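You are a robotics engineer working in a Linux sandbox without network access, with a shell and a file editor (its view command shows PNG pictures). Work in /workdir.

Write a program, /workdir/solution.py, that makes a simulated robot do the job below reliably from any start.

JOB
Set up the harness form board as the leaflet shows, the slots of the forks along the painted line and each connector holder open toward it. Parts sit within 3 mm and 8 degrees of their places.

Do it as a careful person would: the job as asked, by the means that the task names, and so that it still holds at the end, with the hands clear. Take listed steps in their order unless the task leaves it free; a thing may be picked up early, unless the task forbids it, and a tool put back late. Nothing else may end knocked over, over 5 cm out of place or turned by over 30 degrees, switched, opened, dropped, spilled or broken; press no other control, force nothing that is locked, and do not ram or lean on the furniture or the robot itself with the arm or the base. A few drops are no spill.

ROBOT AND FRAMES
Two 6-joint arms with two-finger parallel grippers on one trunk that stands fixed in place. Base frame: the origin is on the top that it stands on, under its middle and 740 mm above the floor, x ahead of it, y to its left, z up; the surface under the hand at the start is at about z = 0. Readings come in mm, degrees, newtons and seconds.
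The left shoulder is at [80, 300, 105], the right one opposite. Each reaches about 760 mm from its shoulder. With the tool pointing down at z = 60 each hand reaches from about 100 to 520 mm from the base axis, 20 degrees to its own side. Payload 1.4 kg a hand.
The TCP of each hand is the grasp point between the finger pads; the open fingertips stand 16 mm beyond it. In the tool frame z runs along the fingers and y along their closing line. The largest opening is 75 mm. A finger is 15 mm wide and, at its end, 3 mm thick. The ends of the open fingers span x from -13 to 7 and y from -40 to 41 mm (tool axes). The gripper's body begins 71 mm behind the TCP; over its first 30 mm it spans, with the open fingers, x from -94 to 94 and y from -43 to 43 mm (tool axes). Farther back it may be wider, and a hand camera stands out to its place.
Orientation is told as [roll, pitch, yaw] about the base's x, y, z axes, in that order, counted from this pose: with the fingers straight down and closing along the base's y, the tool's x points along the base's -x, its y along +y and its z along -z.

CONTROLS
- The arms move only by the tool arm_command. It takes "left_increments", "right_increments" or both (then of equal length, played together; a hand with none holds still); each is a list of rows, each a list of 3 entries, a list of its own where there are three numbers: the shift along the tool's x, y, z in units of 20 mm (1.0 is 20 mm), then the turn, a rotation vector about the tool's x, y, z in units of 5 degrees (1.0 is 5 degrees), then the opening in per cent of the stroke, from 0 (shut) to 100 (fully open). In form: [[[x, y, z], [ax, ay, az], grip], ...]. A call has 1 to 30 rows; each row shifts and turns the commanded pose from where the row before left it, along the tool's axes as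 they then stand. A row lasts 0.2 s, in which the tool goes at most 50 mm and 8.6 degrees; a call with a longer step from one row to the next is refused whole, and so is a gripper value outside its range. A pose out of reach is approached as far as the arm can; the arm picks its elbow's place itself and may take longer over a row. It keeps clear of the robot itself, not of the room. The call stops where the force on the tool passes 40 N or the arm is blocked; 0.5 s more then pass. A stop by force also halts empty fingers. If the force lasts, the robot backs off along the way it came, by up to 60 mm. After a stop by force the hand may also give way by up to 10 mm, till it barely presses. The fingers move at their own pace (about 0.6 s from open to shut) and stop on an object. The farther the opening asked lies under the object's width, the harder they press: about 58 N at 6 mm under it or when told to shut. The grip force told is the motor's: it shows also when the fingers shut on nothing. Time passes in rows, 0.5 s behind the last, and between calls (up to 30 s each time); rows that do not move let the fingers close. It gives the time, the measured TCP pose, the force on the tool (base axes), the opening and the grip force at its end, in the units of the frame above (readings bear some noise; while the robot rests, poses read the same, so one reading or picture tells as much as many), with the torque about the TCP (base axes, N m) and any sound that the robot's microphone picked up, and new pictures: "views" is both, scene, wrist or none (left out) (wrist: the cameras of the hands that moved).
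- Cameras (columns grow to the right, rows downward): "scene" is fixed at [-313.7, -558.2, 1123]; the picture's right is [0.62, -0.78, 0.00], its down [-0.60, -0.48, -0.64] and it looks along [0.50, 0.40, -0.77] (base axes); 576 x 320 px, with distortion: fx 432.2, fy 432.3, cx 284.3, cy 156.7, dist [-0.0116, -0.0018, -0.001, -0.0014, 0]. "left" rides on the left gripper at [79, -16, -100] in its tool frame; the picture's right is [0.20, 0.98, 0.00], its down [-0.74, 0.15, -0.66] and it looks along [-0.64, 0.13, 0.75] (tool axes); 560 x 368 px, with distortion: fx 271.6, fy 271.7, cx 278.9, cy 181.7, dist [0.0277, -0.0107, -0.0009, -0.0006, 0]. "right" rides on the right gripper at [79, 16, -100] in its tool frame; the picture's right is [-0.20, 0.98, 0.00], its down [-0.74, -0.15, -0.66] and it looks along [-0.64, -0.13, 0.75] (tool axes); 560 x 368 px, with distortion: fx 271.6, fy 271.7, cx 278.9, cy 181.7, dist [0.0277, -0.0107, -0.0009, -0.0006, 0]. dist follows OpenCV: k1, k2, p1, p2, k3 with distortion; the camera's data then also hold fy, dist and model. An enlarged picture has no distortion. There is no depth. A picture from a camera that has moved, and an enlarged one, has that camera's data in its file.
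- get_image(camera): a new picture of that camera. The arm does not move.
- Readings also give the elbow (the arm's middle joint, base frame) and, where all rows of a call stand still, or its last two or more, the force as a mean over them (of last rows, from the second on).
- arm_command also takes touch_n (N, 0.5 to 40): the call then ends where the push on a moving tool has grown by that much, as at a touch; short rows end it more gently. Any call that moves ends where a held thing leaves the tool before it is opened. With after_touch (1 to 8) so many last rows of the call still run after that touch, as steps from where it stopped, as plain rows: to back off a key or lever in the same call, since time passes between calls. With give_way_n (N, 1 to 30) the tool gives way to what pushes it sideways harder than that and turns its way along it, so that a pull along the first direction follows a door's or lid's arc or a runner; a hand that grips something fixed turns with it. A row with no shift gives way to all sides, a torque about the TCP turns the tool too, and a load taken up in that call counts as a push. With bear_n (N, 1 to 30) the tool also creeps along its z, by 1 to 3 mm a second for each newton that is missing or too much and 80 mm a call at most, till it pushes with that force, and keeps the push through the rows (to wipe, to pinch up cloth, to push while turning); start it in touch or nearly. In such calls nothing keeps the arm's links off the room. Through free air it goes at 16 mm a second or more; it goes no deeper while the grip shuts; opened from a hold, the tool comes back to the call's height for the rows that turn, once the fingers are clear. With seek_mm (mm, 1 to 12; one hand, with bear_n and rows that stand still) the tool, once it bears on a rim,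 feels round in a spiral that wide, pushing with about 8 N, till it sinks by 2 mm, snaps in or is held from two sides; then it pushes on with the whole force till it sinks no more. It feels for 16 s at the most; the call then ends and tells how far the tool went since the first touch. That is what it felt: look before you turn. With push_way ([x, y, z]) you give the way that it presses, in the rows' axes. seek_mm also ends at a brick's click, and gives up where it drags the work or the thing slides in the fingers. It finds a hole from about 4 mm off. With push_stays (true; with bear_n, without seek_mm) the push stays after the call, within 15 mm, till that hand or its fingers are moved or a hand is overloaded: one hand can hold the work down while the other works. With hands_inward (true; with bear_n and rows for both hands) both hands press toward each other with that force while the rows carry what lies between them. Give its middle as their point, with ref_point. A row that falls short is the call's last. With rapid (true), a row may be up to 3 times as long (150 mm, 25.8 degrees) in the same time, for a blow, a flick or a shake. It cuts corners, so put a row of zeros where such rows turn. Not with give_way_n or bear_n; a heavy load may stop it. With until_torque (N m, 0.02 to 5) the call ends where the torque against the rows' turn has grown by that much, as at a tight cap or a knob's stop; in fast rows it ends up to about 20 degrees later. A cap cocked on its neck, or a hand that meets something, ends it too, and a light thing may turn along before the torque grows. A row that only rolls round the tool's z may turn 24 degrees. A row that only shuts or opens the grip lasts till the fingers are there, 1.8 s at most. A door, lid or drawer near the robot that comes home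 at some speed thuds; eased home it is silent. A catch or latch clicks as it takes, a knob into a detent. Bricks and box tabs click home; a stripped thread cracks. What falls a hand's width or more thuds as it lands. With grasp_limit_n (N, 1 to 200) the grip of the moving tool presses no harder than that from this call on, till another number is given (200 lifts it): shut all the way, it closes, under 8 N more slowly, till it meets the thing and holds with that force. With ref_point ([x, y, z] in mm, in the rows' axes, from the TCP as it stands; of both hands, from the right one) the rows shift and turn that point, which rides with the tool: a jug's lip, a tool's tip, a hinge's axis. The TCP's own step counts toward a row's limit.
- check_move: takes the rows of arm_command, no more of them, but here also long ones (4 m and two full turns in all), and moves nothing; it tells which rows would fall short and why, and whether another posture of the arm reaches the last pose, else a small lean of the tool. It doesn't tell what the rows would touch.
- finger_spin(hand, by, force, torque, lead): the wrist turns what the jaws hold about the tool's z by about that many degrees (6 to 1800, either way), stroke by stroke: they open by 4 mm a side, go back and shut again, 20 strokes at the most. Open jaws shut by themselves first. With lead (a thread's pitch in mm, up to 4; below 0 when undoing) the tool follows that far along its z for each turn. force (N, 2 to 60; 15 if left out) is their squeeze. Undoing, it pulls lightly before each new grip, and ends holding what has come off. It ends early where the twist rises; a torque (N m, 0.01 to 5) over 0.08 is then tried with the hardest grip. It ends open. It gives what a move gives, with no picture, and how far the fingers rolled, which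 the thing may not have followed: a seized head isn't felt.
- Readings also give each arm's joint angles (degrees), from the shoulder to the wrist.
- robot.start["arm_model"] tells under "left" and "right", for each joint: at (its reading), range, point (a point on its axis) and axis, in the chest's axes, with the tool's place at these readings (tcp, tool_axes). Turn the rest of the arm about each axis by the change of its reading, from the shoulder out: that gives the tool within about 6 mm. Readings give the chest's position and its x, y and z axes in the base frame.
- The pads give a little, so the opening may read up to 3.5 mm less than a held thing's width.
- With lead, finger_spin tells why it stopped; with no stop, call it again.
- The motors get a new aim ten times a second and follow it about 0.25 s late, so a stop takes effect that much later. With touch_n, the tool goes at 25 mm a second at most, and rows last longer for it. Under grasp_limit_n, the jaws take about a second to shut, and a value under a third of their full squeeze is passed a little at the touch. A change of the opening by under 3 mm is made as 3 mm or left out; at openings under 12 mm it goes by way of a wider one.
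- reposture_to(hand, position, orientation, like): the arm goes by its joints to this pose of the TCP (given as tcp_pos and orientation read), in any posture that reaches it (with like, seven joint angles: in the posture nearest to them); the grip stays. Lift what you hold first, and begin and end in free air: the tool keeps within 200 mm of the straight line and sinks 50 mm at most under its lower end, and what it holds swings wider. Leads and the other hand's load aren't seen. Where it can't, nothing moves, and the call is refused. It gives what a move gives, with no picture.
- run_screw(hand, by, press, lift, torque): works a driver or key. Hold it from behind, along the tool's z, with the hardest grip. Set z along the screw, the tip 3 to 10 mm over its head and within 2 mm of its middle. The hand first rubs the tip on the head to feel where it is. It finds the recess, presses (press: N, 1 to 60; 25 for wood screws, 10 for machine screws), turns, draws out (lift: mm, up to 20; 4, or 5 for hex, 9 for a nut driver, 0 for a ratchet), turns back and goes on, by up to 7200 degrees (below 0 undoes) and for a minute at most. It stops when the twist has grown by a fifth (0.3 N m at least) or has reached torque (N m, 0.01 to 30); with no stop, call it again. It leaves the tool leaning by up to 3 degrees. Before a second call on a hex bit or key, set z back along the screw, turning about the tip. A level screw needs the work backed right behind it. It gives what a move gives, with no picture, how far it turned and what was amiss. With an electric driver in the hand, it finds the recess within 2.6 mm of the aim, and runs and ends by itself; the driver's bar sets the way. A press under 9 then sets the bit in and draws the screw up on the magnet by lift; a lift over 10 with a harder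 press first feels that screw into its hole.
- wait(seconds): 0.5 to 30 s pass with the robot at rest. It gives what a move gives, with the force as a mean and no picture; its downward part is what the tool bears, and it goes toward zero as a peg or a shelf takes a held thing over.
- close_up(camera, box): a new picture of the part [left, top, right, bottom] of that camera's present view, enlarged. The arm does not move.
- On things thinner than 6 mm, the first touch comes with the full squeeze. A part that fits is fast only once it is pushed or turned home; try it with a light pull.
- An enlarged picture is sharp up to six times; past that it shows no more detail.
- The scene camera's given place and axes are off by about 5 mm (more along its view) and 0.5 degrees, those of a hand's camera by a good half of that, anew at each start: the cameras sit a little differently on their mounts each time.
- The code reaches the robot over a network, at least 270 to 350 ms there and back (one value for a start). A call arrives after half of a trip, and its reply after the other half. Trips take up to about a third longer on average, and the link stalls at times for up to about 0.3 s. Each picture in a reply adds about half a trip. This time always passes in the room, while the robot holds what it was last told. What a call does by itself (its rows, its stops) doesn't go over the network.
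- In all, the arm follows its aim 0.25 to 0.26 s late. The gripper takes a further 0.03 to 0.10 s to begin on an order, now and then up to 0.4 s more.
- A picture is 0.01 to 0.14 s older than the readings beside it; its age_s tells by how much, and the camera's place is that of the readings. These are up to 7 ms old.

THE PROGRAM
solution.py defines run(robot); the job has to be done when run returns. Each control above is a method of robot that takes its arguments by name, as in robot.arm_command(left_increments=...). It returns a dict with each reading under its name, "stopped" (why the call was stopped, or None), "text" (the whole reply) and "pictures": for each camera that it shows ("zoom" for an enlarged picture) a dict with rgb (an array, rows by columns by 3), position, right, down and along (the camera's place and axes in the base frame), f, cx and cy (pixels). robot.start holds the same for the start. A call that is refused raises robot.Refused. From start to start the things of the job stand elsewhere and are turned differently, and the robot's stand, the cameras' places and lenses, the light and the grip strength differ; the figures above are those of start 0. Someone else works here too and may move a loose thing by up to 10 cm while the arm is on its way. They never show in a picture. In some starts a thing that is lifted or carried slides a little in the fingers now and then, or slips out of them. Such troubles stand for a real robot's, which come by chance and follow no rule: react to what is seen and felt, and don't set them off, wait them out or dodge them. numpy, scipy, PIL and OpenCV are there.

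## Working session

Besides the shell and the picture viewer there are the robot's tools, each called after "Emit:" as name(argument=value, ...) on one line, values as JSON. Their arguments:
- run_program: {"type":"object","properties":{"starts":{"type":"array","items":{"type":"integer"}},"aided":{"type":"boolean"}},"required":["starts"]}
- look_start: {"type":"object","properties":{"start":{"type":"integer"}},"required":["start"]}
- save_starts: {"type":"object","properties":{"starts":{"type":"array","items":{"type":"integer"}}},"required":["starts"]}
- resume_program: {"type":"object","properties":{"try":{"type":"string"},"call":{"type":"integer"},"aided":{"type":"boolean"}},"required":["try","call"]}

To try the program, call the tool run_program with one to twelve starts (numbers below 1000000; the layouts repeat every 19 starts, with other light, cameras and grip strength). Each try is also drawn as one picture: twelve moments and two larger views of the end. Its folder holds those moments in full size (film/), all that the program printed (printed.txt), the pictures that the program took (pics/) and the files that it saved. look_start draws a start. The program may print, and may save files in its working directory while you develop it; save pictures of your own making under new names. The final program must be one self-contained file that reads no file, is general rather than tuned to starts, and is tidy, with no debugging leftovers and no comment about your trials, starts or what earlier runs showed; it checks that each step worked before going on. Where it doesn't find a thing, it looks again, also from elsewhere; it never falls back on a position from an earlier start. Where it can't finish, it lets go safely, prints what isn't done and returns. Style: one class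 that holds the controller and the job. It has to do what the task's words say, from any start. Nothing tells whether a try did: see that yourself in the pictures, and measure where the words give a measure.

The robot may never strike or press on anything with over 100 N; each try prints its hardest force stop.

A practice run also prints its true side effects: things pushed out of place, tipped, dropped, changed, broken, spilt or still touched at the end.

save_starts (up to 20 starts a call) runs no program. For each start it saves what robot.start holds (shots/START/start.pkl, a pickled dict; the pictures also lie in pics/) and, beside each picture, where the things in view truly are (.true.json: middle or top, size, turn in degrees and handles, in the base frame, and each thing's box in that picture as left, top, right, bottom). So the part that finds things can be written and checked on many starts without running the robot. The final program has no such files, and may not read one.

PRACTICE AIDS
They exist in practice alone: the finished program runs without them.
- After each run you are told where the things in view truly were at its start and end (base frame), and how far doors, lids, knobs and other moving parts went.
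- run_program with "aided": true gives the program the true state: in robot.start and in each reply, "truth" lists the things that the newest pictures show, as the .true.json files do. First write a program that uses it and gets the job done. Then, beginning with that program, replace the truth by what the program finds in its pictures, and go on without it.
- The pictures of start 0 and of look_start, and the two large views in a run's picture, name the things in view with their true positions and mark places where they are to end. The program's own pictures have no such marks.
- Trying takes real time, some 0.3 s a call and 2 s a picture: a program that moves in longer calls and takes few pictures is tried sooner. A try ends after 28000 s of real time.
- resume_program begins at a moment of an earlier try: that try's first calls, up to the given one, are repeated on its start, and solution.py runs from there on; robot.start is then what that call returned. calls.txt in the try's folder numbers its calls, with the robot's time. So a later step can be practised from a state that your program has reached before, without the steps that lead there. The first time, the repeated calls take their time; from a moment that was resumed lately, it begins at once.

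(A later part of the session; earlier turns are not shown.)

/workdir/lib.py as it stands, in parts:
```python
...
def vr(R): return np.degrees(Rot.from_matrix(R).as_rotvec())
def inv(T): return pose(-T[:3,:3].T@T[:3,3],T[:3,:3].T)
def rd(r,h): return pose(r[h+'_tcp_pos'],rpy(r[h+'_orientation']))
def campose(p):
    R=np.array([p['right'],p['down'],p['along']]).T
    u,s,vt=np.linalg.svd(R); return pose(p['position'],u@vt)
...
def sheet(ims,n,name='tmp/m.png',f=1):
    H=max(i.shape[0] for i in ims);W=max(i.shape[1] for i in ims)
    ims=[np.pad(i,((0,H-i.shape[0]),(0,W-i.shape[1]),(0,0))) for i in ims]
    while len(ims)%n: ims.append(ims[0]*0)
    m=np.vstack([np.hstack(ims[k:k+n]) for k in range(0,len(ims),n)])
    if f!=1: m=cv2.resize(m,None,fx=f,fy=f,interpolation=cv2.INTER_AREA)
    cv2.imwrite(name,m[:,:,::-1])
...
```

```bash
cd /workdir && cat an1.py an3.py an4.py solution.py; ls runs shots
```

```text
from dv import *
out={}
M=board_model(); res=[]
for run in ('008_start13','008_start9'):
    L=pickle.load(open(f'runs/{run}/log.pkl','rb'))
    bl=[t for t in L[0][2]['truth'] if t['name']=='peg block']; b=np.mean([t['centre'] for t in bl],0); b[2]=22
    d=np.subtract(bl[0]['centre'],bl[1]['centre']); d*=np.sign(d[1]); B=pose(b,rv([0,0,np.degrees(np.arctan2(-d[0],d[1]))]))
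    for h in SIDE:
        es=[e for e in L[1:] if h in e[2].get('pictures',{})]; vs=[make_view(e[2]['pictures'][h]) for e in es]; free=finger_free(vs); rng=np.random.default_rng(0); D=np.eye(4); rows=[]
        for e,v in zip(es,vs):
            best=None
            for k in range(40):
                C,i=track(v,pose(np.zeros(3),rv(rng.normal(size=3)*2.5*(k>0)))@D@inv(v.T)@B,M,free)
                if best is None or i.inl>best[1].inl: best=C,i
                if best[1].inl>.75: break
            C,i=best; 
            if i.inl<.65: print('bad',i.inl); continue
            D=C@inv(inv(v.T)@B); R=rd(e[2],h); true=B@inv(C)@inv(v.T)@R
            rows.append(NS(q=np.array(e[2][h+'_joint angles']),read=R,cam=v.T,C=C,H=i.H,cmd=e[3][h],F=e[2][h+'_wrist_force']))
            res.append(np.c_[M[2][i.idx],i.r/((i.a@C[:3,:3])*M[1][i.idx]).sum(1),i.r])
            if len(rows)<9: print(run,h,rows[-1].q[[0,1,3,4,5,6]].round(),(true[:3,3]-R[:3,3]).round(1),vr(true[:3,:3]@R[:3,:3].T).round(1),i.n,round(i.inl,2))
        out[run,h]=(rows,B,L[0][2]['arm_model'][h])
res=np.vstack(res)
for k in range(4): print(k,np.percentile(res[res[:,0]==k,1],[25,50,75]).round(2),np.median(abs(res[res[:,0]==k,2])))
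pickle.dump(out,open('tmp/cal.pkl','wb'))
from dv import *
from scipy.optimize import least_squares
np.set_printoptions(suppress=True,linewidth=200)
A=pickle.load(open('runs/006_start0/log.pkl','rb'));B=pickle.load(open('runs/007_start23/log.pkl','rb'))
za=[e[2]['pictures']['zoom'] for e in A if e[0]=='close_up'];zb={i:e[2]['pictures']['zoom'] for i,e in enumerate(B) if e[0]=='close_up'}
def up(x,y,a): return pose([x,y,0],rv([0,0,a]))
G=pose([375,-269,15],rv([0,0,-50])@rv([90,0,0]))@pose([0,0,-21.5],np.eye(3))
obs=[('fork','blue',za[0],up(324,457,-38)),('fork','blue',za[1],up(324,457,-38)),('fork','blue',za[5],up(575,318,122)),('fork','blue',zb[1],up(339,-461,-166)),('fork','blue',zb[14],up(418,-462,-15)),('fork','blue',zb[17],up(418,-462,-15)),
('post','yellow',za[2],up(294,254,-144)),('post','yellow',zb[3],up(519,-280,95)),('post','yellow',zb[8],up(519,-280,95)),
('holder','red',za[3],up(454,234,-72)),('holder','red',za[6],up(454,234,-72)),('holder','red',za[8],up(454,234,-72)),('holder','black',zb[4],up(184,-241,73)),('holder','green',zb[7],G),('holder','green',zb[10],G),('holder','green',zb[12],G)]
D=dict(ph=5,pb=3.5,pc=2,L=15,fb=31,fx=6,ft=6,fy=13,fr=1.9,fr2=1.7,fl=19,sr=7,hr=10,hz=55,pr=1,hr2=1.5,hb=27,wt=4,bt=4,r=1,r2=1)
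def models(x):
    d=NS(**dict(zip(D,x)));p=peg(d.ph,d.pb,d.pc,d.L)
    return dict(fork=[p,box(8,13,d.L,d.fb,r=d.fr)]+[box(d.fx,d.ft/2,d.fb-2,61,y=s*(d.fy-d.ft/2),r=d.fr2) for s in(-1,1)],
      post=[p,disc(11,d.L,d.fl,d.pr),disc(d.sr,d.fl-1,d.hz+1),disc(d.hr,d.hz,61,d.hr2)],
      holder=[p,box(16,15,d.L,d.hb,r=d.r),box(d.bt/2,14,d.hb-2,43,x=-16+d.bt/2,r=d.r2)]+[box(16,d.wt/2,d.hb-2,43,y=s*(15-d.wt/2),r=d.r2) for s in(-1,1)])
x0=np.array(list(D.values()),float);x=x0.copy();S=[]
for kind,col,p,T in obs:
    v=make_view(p);C=inv(v.T)@T;t=tint(cv2.GaussianBlur(v.rgb,(0,0),.7),col)
    m=np.zeros(t.shape,np.float32)
    for V,r in models(x)[kind]: cv2.fillConvexPoly(m,cv2.convexHull(pix(v,ap(C,V)).astype(np.int32)),1)
    sc=cv2.matchTemplate(np.pad(t,120,constant_values=-1),m,cv2.TM_CCORR);sh=np.array(cv2.minMaxLoc(sc)[3])-120
    C[:2,3]+=sh*ap(C,[0,0,30])[2]/v.f;S.append(NS(kind=kind,v=v,t=t,C=C))
for it,reach in enumerate((15,10,8,6,5,4,4,4,4)):
    M=models(x)
    for s in S:
        s.fn,s.n=outline(M[s.kind],s.C,s.v,3);uv=s.fn(M[s.kind],s.C);d,g=edges(-s.t,uv,s.n,reach);s.goal=uv+d[:,None]*s.n;s.w=g>.3
        s.sh=sharp(s.v.rgb,s.goal,s.n);s.goal+=s.sh[:,None]*s.n
        s.res=lambda M,y,s=s:((s.goal-s.fn(M[s.kind],s.C@tw(y)))*s.n).sum(1)*s.w
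        s.C=s.C@tw(least_squares(lambda y:np.r_[s.res(M,y),y*.3],np.zeros(6),loss='cauchy',f_scale=reach/5).x)
    if it>3:
        def f(z):
            M=models(z[:len(x)]);return np.concatenate([s.res(M,y) for s,y in zip(S,z[len(x):].reshape(-1,6))]+[(z[:len(x)]-x0)*.3])
        z=least_squares(f,np.r_[x,np.zeros(6*len(S))],loss='cauchy',f_scale=.6,max_nfev=12).x;x=z[:len(x)]
        for s,y in zip(S,z[len(x):].reshape(-1,6)): s.C=s.C@tw(y)
print(dict(zip(D,x.round(2).tolist())));M=models(x);ims=[]
for s,o in zip(S,obs):
    E=s.v.T@s.C;print(o[1],np.median(abs(s.res(M,np.zeros(6)))).round(2),np.median(s.sh).round(2),(np.linalg.norm(s.C[:3,3])-np.linalg.norm((inv(s.v.T)@o[3])[:3,3])).round(1),vr(E[:3,:3]@o[3][:3,:3].T).round(1))
    im=s.v.rgb.astype(np.uint8);uv=s.fn(M[s.kind],s.C)
    for u in uv.round().astype(int): im[u[1],u[0]]=255
    c=int(np.clip(uv[:,0].mean(),140,420));ims.append(im[:,c-140:c+140])
sheet(ims[4:],6,f=.9)
from dv import *
import glob
from scipy.optimize import least_squares
np.set_printoptions(suppress=True,linewidth=200)
CAM={'left':pose([78.45,-15.6,-99.5],rv([-34.33,-27.98,74.68])),'right':pose([78.55,16.8,-100.7],rv([-29.46,-36.25,96.85]))}
S=[];G={}
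def add(g,h,p,op):
    v=make_view(p);G.setdefault((g,h),len(G));S.append(NS(g=G[g,h],h=h,v=v,op=op,t=np.clip((np.log(85)-np.log(v.rgb[...,0]+8))/.3,-1,1).astype(np.float32),z='dist' not in p))
for f in sorted(glob.glob('shots/*/start.pkl')):
    d=pickle.load(open(f,'rb'))
    for h in SIDE: add(int(f.split('/')[1]),h,d['pictures'][h],d[h+'_opening'])
for run,g,h in (('006_start0',0,'left'),('007_start23',23,'right')):
  for e in pickle.load(open(f'runs/{run}/log.pkl','rb'))[1:]:
    if h in e[2].get('pictures',{}): op=e[2][h+'_opening'];add(g,h,e[2]['pictures'][h],op)
    if e[1].get('camera')==h: add(g,h,e[2]['pictures']['zoom'],op)
D=dict(x0=7,x1=7,x2=7,b0=-5,b1=-28,b2=-55,t0=2.5,t1=6,t2=17,z1=-6,y0=0,y1=0,y2=1,r=.8,tb=2.5)
def model(x,op):
    d=NS(**dict(zip(D,x)));M=[]
    for s in(-1,1):
        ring=lambda a,b,y,t,z:[[u,s*(op/2+w),z] for u in(a-d.r,b+d.r) for w in(y+d.r,t-d.r)]
        r0,r1,r2=ring(d.x0,d.b0,d.y0,d.t0,16-d.r),ring(d.x1,d.b1,d.y1,d.t1,d.z1),ring(d.x2,d.b2,d.y2,d.t2,-30)
        M+=[(np.array(r0+r1),d.r),(np.array(r1+r2),d.r)]
    return M
x0=np.array(list(D.values()),float);x=x0.copy();Y=np.zeros((len(G),6));sig=np.array([3]*3+[.3]*3)
Cof=lambda s,y:inv(tw(y)@CAM[s.h]) if 0 else inv(pose(CAM[s.h][:3,3]+y[:3],rv(y[3:])@CAM[s.h][:3,:3]))
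for it,reach in enumerate((14,10,6,4,4,3,3,3)):
    U=[s for s in S if it>1 or not s.z]
    for s in U:
        C=Cof(s,Y[s.g]);M=model(x,s.op);s.fn,s.n=outline(M,C,s.v,8 if s.z else 3);uv=s.fn(M,C)
        if len(uv)==0: s.res=lambda x,y:np.zeros(0);continue
        d,g=edges(-s.t,uv,s.n,reach*(3 if s.z else 1));s.goal=uv+d[:,None]*s.n;sh=sharp(s.v.rgb,s.goal,s.n);s.w=(g>.3)*(abs(sh)<2)*(.5 if s.z else 1);s.goal+=sh[:,None]*s.n
        s.res=lambda x,y,s=s:((s.goal-s.fn(model(x,s.op),Cof(s,y)))*s.n).sum(1)*s.w
    for k in range(6):
        n=len(x);H=np.diag(np.r_[np.full(n,1/2.**2 if it>0 else 1e6),np.tile(1/sig**2,len(G))]);b=-H@np.r_[x-x0,Y.ravel()]
        for s in U:
            r=s.res(x,Y[s.g]);J=np.array([(s.res(x+e[:n],Y[s.g]+e[n:])-r)/1e-3 for e in np.eye(n+6)*1e-3]).T
            w=1/(1+(r/max(.4,reach/3*.7**k))**2)**2/.5**2;i=np.r_[np.arange(n),n+6*s.g+np.arange(6)];H[np.ix_(i,i)]+=J.T@(J*w[:,None]);b[i]-=J.T@(w*r)
        d=np.linalg.solve(H,b);x=x+d[:n];Y+=d[n:].reshape(-1,6)
print(dict(zip(D,x.round(2).tolist())))
for h in SIDE:
    y=Y[[i for (g,hh),i in G.items() if hh==h]];print(h,y.mean(0).round(2),y.std(0).round(2))
for k in ((13,'left'),(13,'right'),(9,'left'),(9,'right')): print(k,Y[G[k]].round(2))
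print([round(float(np.median(abs(r[r!=0]))),2) for r in (s.res(x,Y[s.g]) for s in S) if (r!=0).any()])
ims=[]
for s in [s for s in S if s.z and s.g==0][-3:]+[S[0],S[1],S[6]]:
    im=(255*(s.v.rgb/255).clip(0)**.6).astype(np.uint8)
    for u in s.fn(model(x,s.op),Cof(s,Y[s.g])).round().astype(int): im[u[1],u[0]]=255,0,0
    ims.append(im)
sheet(ims,3)
import sys,os; sys.path.insert(0,'/workdir')
from lib import *
def run(robot):
    c=Rec(robot); rng=np.random.default_rng(1)
    b=np.mean([t['centre'] for t in robot.start['truth'] if t['name']=='peg block'],0)
    def go(h,T,**k):
        r=c.move(h,T,mm=40,deg=8,hold=1,**k)
        if extra(r): print(extra(r)); c.cmd[h]=rd(r,h)
        return r
    for h in SIDE: go(h,tilted([260,300*SIDE[h],150],0,5))
    for h in SIDE:
        s=SIDE[h]; n=0
        while n<22:
            p=b+[rng.uniform(-130,30),s*rng.uniform(-80,200),0]; p[2]=rng.uniform(95,190)
            az=np.degrees(np.arctan2(p[1]-300*s,p[0]-60))
            T=pose(p,rv([0,0,az])@rv([rng.uniform(-25,25),-rng.uniform(-15,25),0])@rv([0,0,rng.uniform(-105,105)])@R0)
            if min(ik(h,pose(c.cmd[h][:3,3]*(1-t)+t*p,c.cmd[h][:3,:3]@rv(t*vr(c.cmd[h][:3,:3].T@T[:3,:3]))))[1] for t in np.linspace(.1,1,10))<4: continue
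            o=T[:3,:3]@[79,0,-100]+p; d=T[:3,:3]@[-.45,0,.89]; x=o+d*(22-o[2])/d[2]-b
            if abs(x[0])>70 or abs(x[1])>140 or np.hypot(p[0]-60,p[1]-300*s)<220: continue
            r=go(h,T,views='wrist'); n+=1
        c.call('close_up',camera=h,box=[200,20,340,112])
        go(h,tilted([260,300*SIDE[h],150],0,5))
    c.save(); print('\n'*3000)
runs:
002_start1
003_start17
004_start0
006_start0
007_start23
008_start13
008_start9

shots:
0
1
10
11
12
13
14
15
16
17
18
19
2
20
23
29
3
38
4
48
5
6
7
8
9
```

View /workdir/start0/pics/000_scene.png

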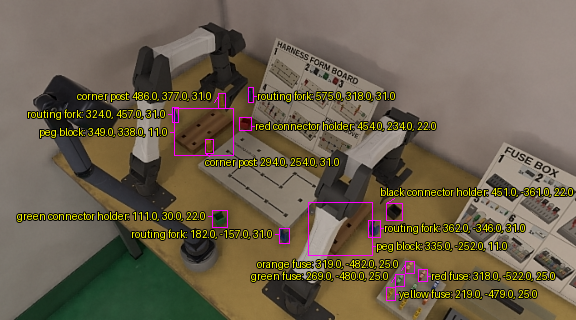

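```bash
cd /workdir && python -c "
from lib import *
L=pickle.load(open('runs/008_start13/log.pkl','rb'))
ims=[e[2]['pictures'][h]['rgb'] for e in L for h in ('left','right') if h in e[2].get('pictures',{})]
sheet([ims[0],ims[1],ims[4],ims[30]],2)
print(L[0][2].keys()); print(L[3][2]['text']); print(L[0][2]['truth'][:3])
"; cat shots/3/pics/*scene*.true.json | head -c 2500
```

```text
dict_keys(['stopped', 'text', 'time', 'left_tcp_pos', 'left_orientation', 'left_wrist_force', 'left_moment', 'left_opening', 'left_gripper_force', 'left_joint angles', 'left_elbow', 'right_tcp_pos', 'right_orientation', 'right_wrist_force', 'right_moment', 'right_opening', 'right_gripper_force', 'right_joint angles', 'right_elbow', 'chest position', 'chest axes', 'truth', 'pictures', 'arm_model'])
time: 6.2
left_tcp_pos: [364.5, 33.6, 147.7]
left_orientation: [-25.8, -11.4, -30.3]
left_wrist_force: [-5.8, 2.2, -2.5]
left_moment: [0.02, -0.01, 0.03]
left_opening: 74.9
left_gripper_force: 0.0
left_joint angles: [30.9, 28.7, 0.0, 66.2, 73.5, 64.3, 0.6]
left_elbow: [185.8, 224.9, 336.9]
right_tcp_pos: [260.6, -299.9, 150.2]
right_orientation: [0.0, -4.7, -0.4]
right_wrist_force: [2.6, 0.8, 1.7]
right_moment: [-0.02, -0.01, -0.02]
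right_opening: 74.9
right_gripper_force: 0.0
right_joint angles: [0.0, -10.0, 0.0, 107.4, 77.9, 90.0, 0.4]
right_elbow: [34.0, -300.0, 365.1]
left joints allow a turn about the tool's z of: [120.0, -120.0]
chest position: [-0.2, 0.1, 105.0]
chest axes: [[1.0, 0.0, 0.0], [0.0, 1.0, 0.0], [0.0, 0.0, 1.0]]
[{'name': 'routing fork', 'centre': [465.0, 246.0, 31.0], 'size': [16.0, 26.0, 61.0], 'yaw': 39.0, 'tilt': 0, 'foot_top_z': [0.0, 61.0]}, {'name': 'routing fork', 'centre': [490.0, 141.0, 31.0], 'size': [16.0, 26.0, 61.0], 'yaw': -132.0, 'tilt': 0, 'foot_top_z': [0.0, 61.0]}, {'name': 'routing fork', 'centre': [193.0, -189.0, 31.0], 'size': [16.0, 26.0, 61.0], 'yaw': 46.0, 'tilt': 0, 'foot_top_z': [0.0, 61.0]}]
{"time_s": 0.0, "things": [{"name": "routing fork", "centre": [380.0, 656.0, 31.0], "size": [16.0, 26.0, 61.0], "yaw": -180.0, "tilt": 0, "foot_top_z": [0.0, 61.0], "box": [253, 119, 256, 128]}, {"name": "routing fork", "centre": [160.0, 666.0, 31.0], "size": [16.0, 26.0, 61.0], "yaw": 123.0, "tilt": 0, "foot_top_z": [0.0, 61.0], "box": [205, 141, 213, 155]}, {"name": "routing fork", "centre": [540.0, 60.0, 8.0], "size": [16.0, 26.0, 61.0], "yaw": 171.0, "tilt": 90, "foot_top_z": [0.0, 16.0], "box": [382, 197, 397, 210]}, {"name": "routing fork", "centre": [215.0, 77.0, 31.0], "size": [16.0, 26.0, 61.0], "yaw": 82.0, "tilt": 0, "foot_top_z": [0.0, 61.0], "box": [312, 240, 321, 253]}, {"name": "corner post", "centre": [471.0, 837.0, 31.0], "size": [22.0, 22.0, 61.0], "yaw": -105.0, "tilt": 0, "foot_top_z": [0.0, 61.0], "box": [247, 87, 253, 100]}, {"name": "corner post", "centre": [202.0, 232.0, 31.0], "size": [22.0, 22.0, 61.0], "yaw": 66.0, "tilt": 0, "foot_top_z": [0.0, 61.0], "box": [281, 210, 288, 223]}, {"name": "red connector holder", "centre": [68.0, 629.0,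 22.0], "size": [32.0, 30.0, 43.0], "yaw": 141.0, "tilt": 0, "foot_top_z": [0.0, 43.0], "box": [188, 161, 198, 172]}, {"name": "green connector holder", "centre": [460.0, 323.0, 22.0], "size": [32.0, 30.0, 43.0], "yaw": -83.0, "tilt": 0, "foot_top_z": [0.0, 43.0], "box": [318, 160, 330, 173]}, {"name": "black connector holder", "centre": [149.0, 253.0, 22.0], "size": [32.0, 30.0, 43.0], "yaw": -176.0, "tilt": 0, "foot_top_z": [0.0, 43.0], "box": [262, 214, 275, 229]}, {"name": "fuse box cover", "centre": [368.0, -323.0, 31.0], "size": [213.0, 101.0, 62.0], "yaw": -91.0, "tilt": 0, "foot_top_z": [0.0, 62.0], "box": [427, 279, 477, 323]}, {"name": "blue fuse", "centre": [312.0, -157.0, 25.0], "size": [9.0, 29.0, 34.0], "yaw": -91.0, "tilt": 0, "foot_top_z": [8.0, 42.0], "box": [386, 279, 395, 288]}, {"name": "fuse box leaflet", "centre": [602.0, -329.0, 133.0], "size": [420.0, 193.0, 265.0], "yaw": -91.0, "tilt": 0, "foot_top_z": [0.0, 265.0], "box": [420, 174, 582, 323]}, {"name": "fuse box", "centre": [233.0, -320.0, 15.0], "size": [214.0, 102.0, 30.0], "yaw": -91.0, "tilt": 0, "foot_top_z": [0.0, 30.0], "box": [376, 305, 399, 323]}, {"name": "peg block", "centre": [393.0, 117.0, 11.0], "size": [96.0, 190.0, 22.0], "yaw": -112.0, "tilt": 0, "foot_top_z": [0.0, 22.0], "box": [318, 196, 378, 234]}, {"name": "orange fuse", "centre": [262.0, -156.0, 25.0], "size": [9.0, 29.0, 34.0], "yaw": -91.0, "til
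```

View /workdir/tmp/m.png

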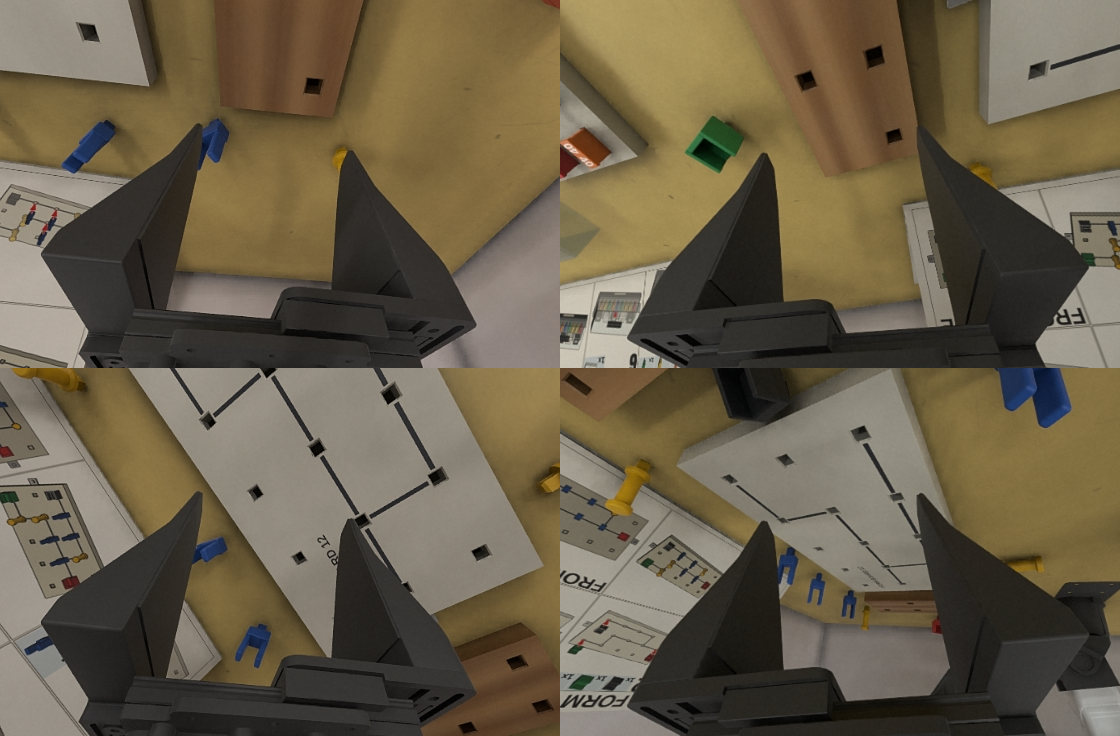

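```bash
cd /workdir && cat > lay.py <<'E'
from lib import *
import glob,json
np.set_printoptions(suppress=True,linewidth=200)
def layout(n):
    T=[]
    for s in range(n,60,19):
        for f in glob.glob(f'shots/{s}/pics/*.true.json'):
            for t in json.load(open(f))['things']:
                if s==n and not any(t['name']==u['name'] and np.linalg.norm(np.subtract(t['centre'],u['centre']))<15 for u in T): T.append(t)
    return T
if __name__=='__main__':
  for n in list(range(21))+[23,29,38,48]:
    T=layout(n); bl=[t for t in T if t['name']=='peg block']; P=[t for t in T if any(k in t['name'] for k in('fork','post','connector'))]
    b=np.mean([t['centre'] for t in bl],0)
    print(n,len(P),len(bl),b[:2].round(),' | '.join(f"{t['name'].split()[0][:5]} {t['centre']} y{t['yaw']:.0f} t{t['tilt']}".replace('.0','') for t in P if t['tilt']>3))
E
python lay.py
```

```text
0 10 2 [342.  43.] 
numpy/_core/fromnumeric.py:3860: RuntimeWarning: Mean of empty slice.
  return _methods._mean(a, axis=axis, dtype=dtype,
numpy/_core/_methods.py:144: RuntimeWarning: invalid value encountered in scalar divide
  ret = ret.dtype.type(ret / rcount)
Traceback (most recent call last):
  File "/workdir/lay.py", line 15, in <module>
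    print(n,len(P),len(bl),b[:2].round(),' | '.join(f"{t['name'].split()[0][:5]} {t['centre']} y{t['yaw']:.0f} t{t['tilt']}".replace('.0','') for t in P if t['tilt']>3))
                           ~^^^^
IndexError: invalid index to scalar variable.
```

```bash
cd /workdir && sed -i 's/b=np.mean(\[t\[.centre.\] for t in bl\],0)/b=np.mean([t["centre"] for t in bl] or [[0,0,0]],0)/' lay.py && python lay.py
```

```text
0 10 2 [342.  43.] 
1 10 0 [0. 0.] routi [312, 9, 25] y179 t42
2 10 2 [340.  38.] corne [479, 143, 11] y95 t91 | green [187, -155, 16] y155 t90
3 9 1 [393. 117.] routi [540, 60, 8] y171 t90
4 10 2 [336. -40.] routi [478, 256, 8] y-179 t90 | red [283, 174, 15] y166 t90 | green [375, -269, 15] y-50 t90
5 9 0 [0. 0.] corne [167, 417, 11] y102 t91
6 10 2 [374.  11.] routi [444, 437, 8] y94 t90 | routi [510, -162, 8] y-12 t90 | black [351, -224, 19] y17 t43
7 10 2 [ 334. -138.] routi [456, -174, 13] y69 t90 | corne [516, -180, 11] y90 t91
8 10 2 [336. -22.] routi [85, 16, 8] y43 t90 | red [172, 40, 15] y-73 t90
9 10 2 [341. -34.] routi [479, -179, 8] y-1 t90
10 6 0 [0. 0.] 
11 10 0 [0. 0.] 
12 10 2 [374. -93.] routi [461, -268, 13] y-41 t90 | green [476, -211, 16] y119 t53
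13 10 2 [363.  -3.] corne [169, 108, 11] y98 t91 | black [337, -218, 16] y104 t50
14 9 2 [328. 104.] routi [247, 337, 13] y-4 t90 | red [416, 311, 16] y-58 t50 | green [297, -109, 17] y-45 t48
15 10 0 [0. 0.] green [218, 77, 15] y-123 t90 | black [177, 234, 15] y74 t90
16 10 2 [347. 104.] corne [169, 222, 11] y109 t91
17 9 2 [ 338. -133.] corne [310, 91, 19] y-173 t60 | green [475, -180, 16] y-6 t90 | black [257, -371, 15] y48 t90
18 9 2 [304.  86.] green [252, -305, 16] y96 t90
19 10 2 [342.  43.] 
20 8 0 [0. 0.] routi [312, 9, 25] y179 t42
23 9 2 [336. -40.] routi [478, 256, 8] y-179 t90 | red [283, 174, 15] y166 t90 | green [375, -269, 15] y-50 t90
29 10 1 [336.  81.] routi [316, -16, 8] y92 t90
38 10 2 [342.  43.] 
48 10 0 [0. 0.] routi [316, -16, 8] y92 t90
```

```bash
cd /workdir && df -h . | tail -1 && python -c "
from lib import *
np.set_printoptions(suppress=True,linewidth=200)
L=pickle.load(open('runs/008_start13/log.pkl','rb'))
X=[]
for e in L:
    p=e[2].get('pictures',{}).get('left')
    if p: M=inv(rd(e[2],'left'))@campose(p); X.append(np.r_[M[:3,3],vr(M[:3,:3])])
print(np.std(X,0),X[0],np.mean(X,0)); print({k:v for k,v in p.items() if k!='rgb'} if p else {k:v for k,v in L[0][2]['pictures']['left'].items() if k!='rgb'})
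print(L[0][2]['arm_model'])
for f in ('004_start0','006_start0','007_start23','003_start17'):
  try:
    for e in pickle.load(open(f'runs/{f}/log.pkl','rb')):
        if e[0]=='check_move': print(e[2])
        if e[0]=='close_up': z=e
  except Exception as x: print(x)
print(z[1],{k:v for k,v in z[2]['pictures']['zoom'].items() if k!='rgb'},z[2]['text'])
"; cat an5.py | head -30
```

```text
/dev/vda        252G  1.6G   80G   2% /
[0.19091791 0.17441541 0.17230606 0.04811266 0.06168216 0.03551413] [ 78.15138654 -16.08735705 -99.80930681 -34.29777102 -27.87456771  74.76145978] [ 78.40205801 -15.68205122 -99.42682086 -34.30256076 -27.96432189  74.74404422]
{'position': array([318.8, 281.8, 231.7]), 'right': array([-0.2041,  0.9789, -0.0032]), 'down': array([0.7429, 0.1571, 0.6508]), 'along': array([ 0.6375,  0.1303, -0.7593]), 'f': 271.6, 'cx': 278.9, 'cy': 181.7, 'fy': 271.7, 'dist': array([ 0.0277, -0.0107, -0.0009, -0.0006,  0.    ]), 'model': 'radial', 'age_s': 0.092}
{'left': {'at': [0.27, 24.88, 0.0, 72.69, 82.77, 89.74, 0.39], 'range': [[-148.0, 173.0], [-88.0, 118.0], [0.0, 0.0], [2.0, 175.0], [-88.0, 88.0], [2.0, 178.0], [-118.0, 118.0]], 'point': [[60.0, 300.0, -40.9], [80.0, 299.9, 0.0], [80.0, 299.9, 0.0], [191.1, 299.4, 239.5], [441.8, 298.2, 266.8], [480.9, 298.0, 192.5], [441.2, 298.1, 157.5]], 'axis': [[0.0, 0.0, -1.0], [0.0047, 1.0, 0.0], [0.0, 0.0, 0.0], [0.0047, 1.0, 0.0], [0.0047, 1.0, 0.0], [1.0, -0.0047, -0.0059], [0.0059, 0.0045, 1.0]], 'slides': [False, False, False, False, False, False, False], 'tcp': [396.4, 297.4, 26.7], 'tool_axes': [[-1.0, -0.0022, 0.0059], [-0.0023, 1.0, -0.0045], [-0.0059, -0.0045, -1.0]]}, 'right': {'at': [0.25, 24.86, 0.0, 72.78, 82.2, 89.71, 0.49], 'range': [[-148.0, 173.0], [-88.0, 118.0], [0.0, 0.0], [2.0, 175.0], [-88.0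, 88.0], [2.0, 178.0], [-118.0, 118.0]], 'point': [[60.0, -300.0, -40.9], [80.0, -299.9, 0.0], [80.0, -299.9, 0.0], [191.0, -299.4, 239.6], [441.8, -298.3, 266.4], [481.5, -298.1, 192.6], [442.1, -298.1, 157.1]], 'axis': [[0.0, 0.0, 1.0], [-0.0045, 1.0, 0.0], [0.0, 0.0, 0.0], [-0.0045, 1.0, 0.0], [-0.0045, 1.0, 0.0], [-1.0, -0.0045, -0.0027], [0.0027, 0.0051, -1.0]], 'slides': [False, False, False, False, False, False, False], 'tcp': [398.5, -297.3, 26.0], 'tool_axes': [[-1.0, 0.0041, -0.0027], [0.0041, 1.0, 0.0052], [0.0027, 0.0051, -1.0]]}}
[Errno 2] No such file or directory: 'runs/003_start17/log.pkl'
{'camera': 'scene', 'box': [328.06734391832026, 120.37534947806316, 442.37394797914055, 234.6819535388834]} {'position': array([ -17.9, -910.3,  419.9]), 'right': array([ 0.9094, -0.416 ,  0.    ]), 'down': array([-0.1513, -0.3308, -0.9315]), 'along': array([ 0.3875,  0.847 , -0.3638]), 'f': 1206.4, 'cx': 5.1, 'cy': 101.3, 'age_s': 0.042} 2.79 times; it has an f, cx and cy of its own
from dv import *
import json
np.set_printoptions(suppress=True,linewidth=200)
P=[];ims=[]
def wire(im,v,T,h,S,col):
    V=np.array([[a,b,c] for a in(-1,1) for b in(-1,1) for c in(-1,1)]);u=((pix(v,ap(inv(v.T)@T,V*h))+.5)*S).astype(int)
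    for i in range(8):
        for j in range(i):
            if (V[i]!=V[j]).sum()==1: cv2.line(im,tuple(u[i]),tuple(u[j]),col,1)
for s in list(range(19))+[23]:
    t=json.load(open(f'shots/{s}/pics/000_scene.true.json'))['things'];bl=[a for a in t if a['name']=='peg block']
    lf=[a for a in t if a['name']=='form board leaflet']
    if len(bl)==2 and abs(bl[0]['yaw']-bl[1]['yaw'])<3:
        B=pose(np.mean([a['centre'] for a in bl],0)*[1,1,0],rv([0,0,bl[0]['yaw']+90]))@pose([-20,0,0],np.eye(3))
        P+=[ap(inv(B),a['centre']) for a in t if a['size'][2] in(61,43)]
        print(s,B[:2,3].round(),bl[0]['yaw']+90,[(ap(inv(B),a['centre']).round(),a['yaw']-bl[0]['yaw']) for a in lf])
    if s in(4,12,23,8):
        v=make_view(pickle.load(open(f'shots/{s}/start.pkl','rb'))['pictures']['scene']);S=1.6;im=cv2.resize(v.rgb.clip(0,255).astype(np.uint8),None,fx=S,fy=S,interpolation=cv2.INTER_CUBIC);I=np.eye(3)
        for y in(-300,300): wire(im,v,pose([40,y,5],I),[38,100,5],S,(255,0,0));wire(im,v,pose([68,y,72],I),[48,42,72],S,(0,255,0))
        wire(im,v,pose([0,0,40],I),[48,48,40],S,(255,0,0))
        L=pose(np.array(lf[0]['centre'])*[1,1,0],rv([0,0,lf[0]['yaw']+90]));wire(im,v,L,[96.5,210,0],S,(0,255,255))
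        wire(im,v,L@pose([-96.5,0,0],rv([0,28,0]))@pose([0,0,150],I),[0,210,150],S,(255,0,0))
        wire(im,v,B@pose([50,0,0],I),[400,700,0],S,(0,0,255));wire(im,v,B@pose([-45,-564,21],I),[75,65,21],S,(0,0,255))
        ims.append(im)
P=np.array(P);print(P.min(0),P.max(0));sheet(ims,2)
```

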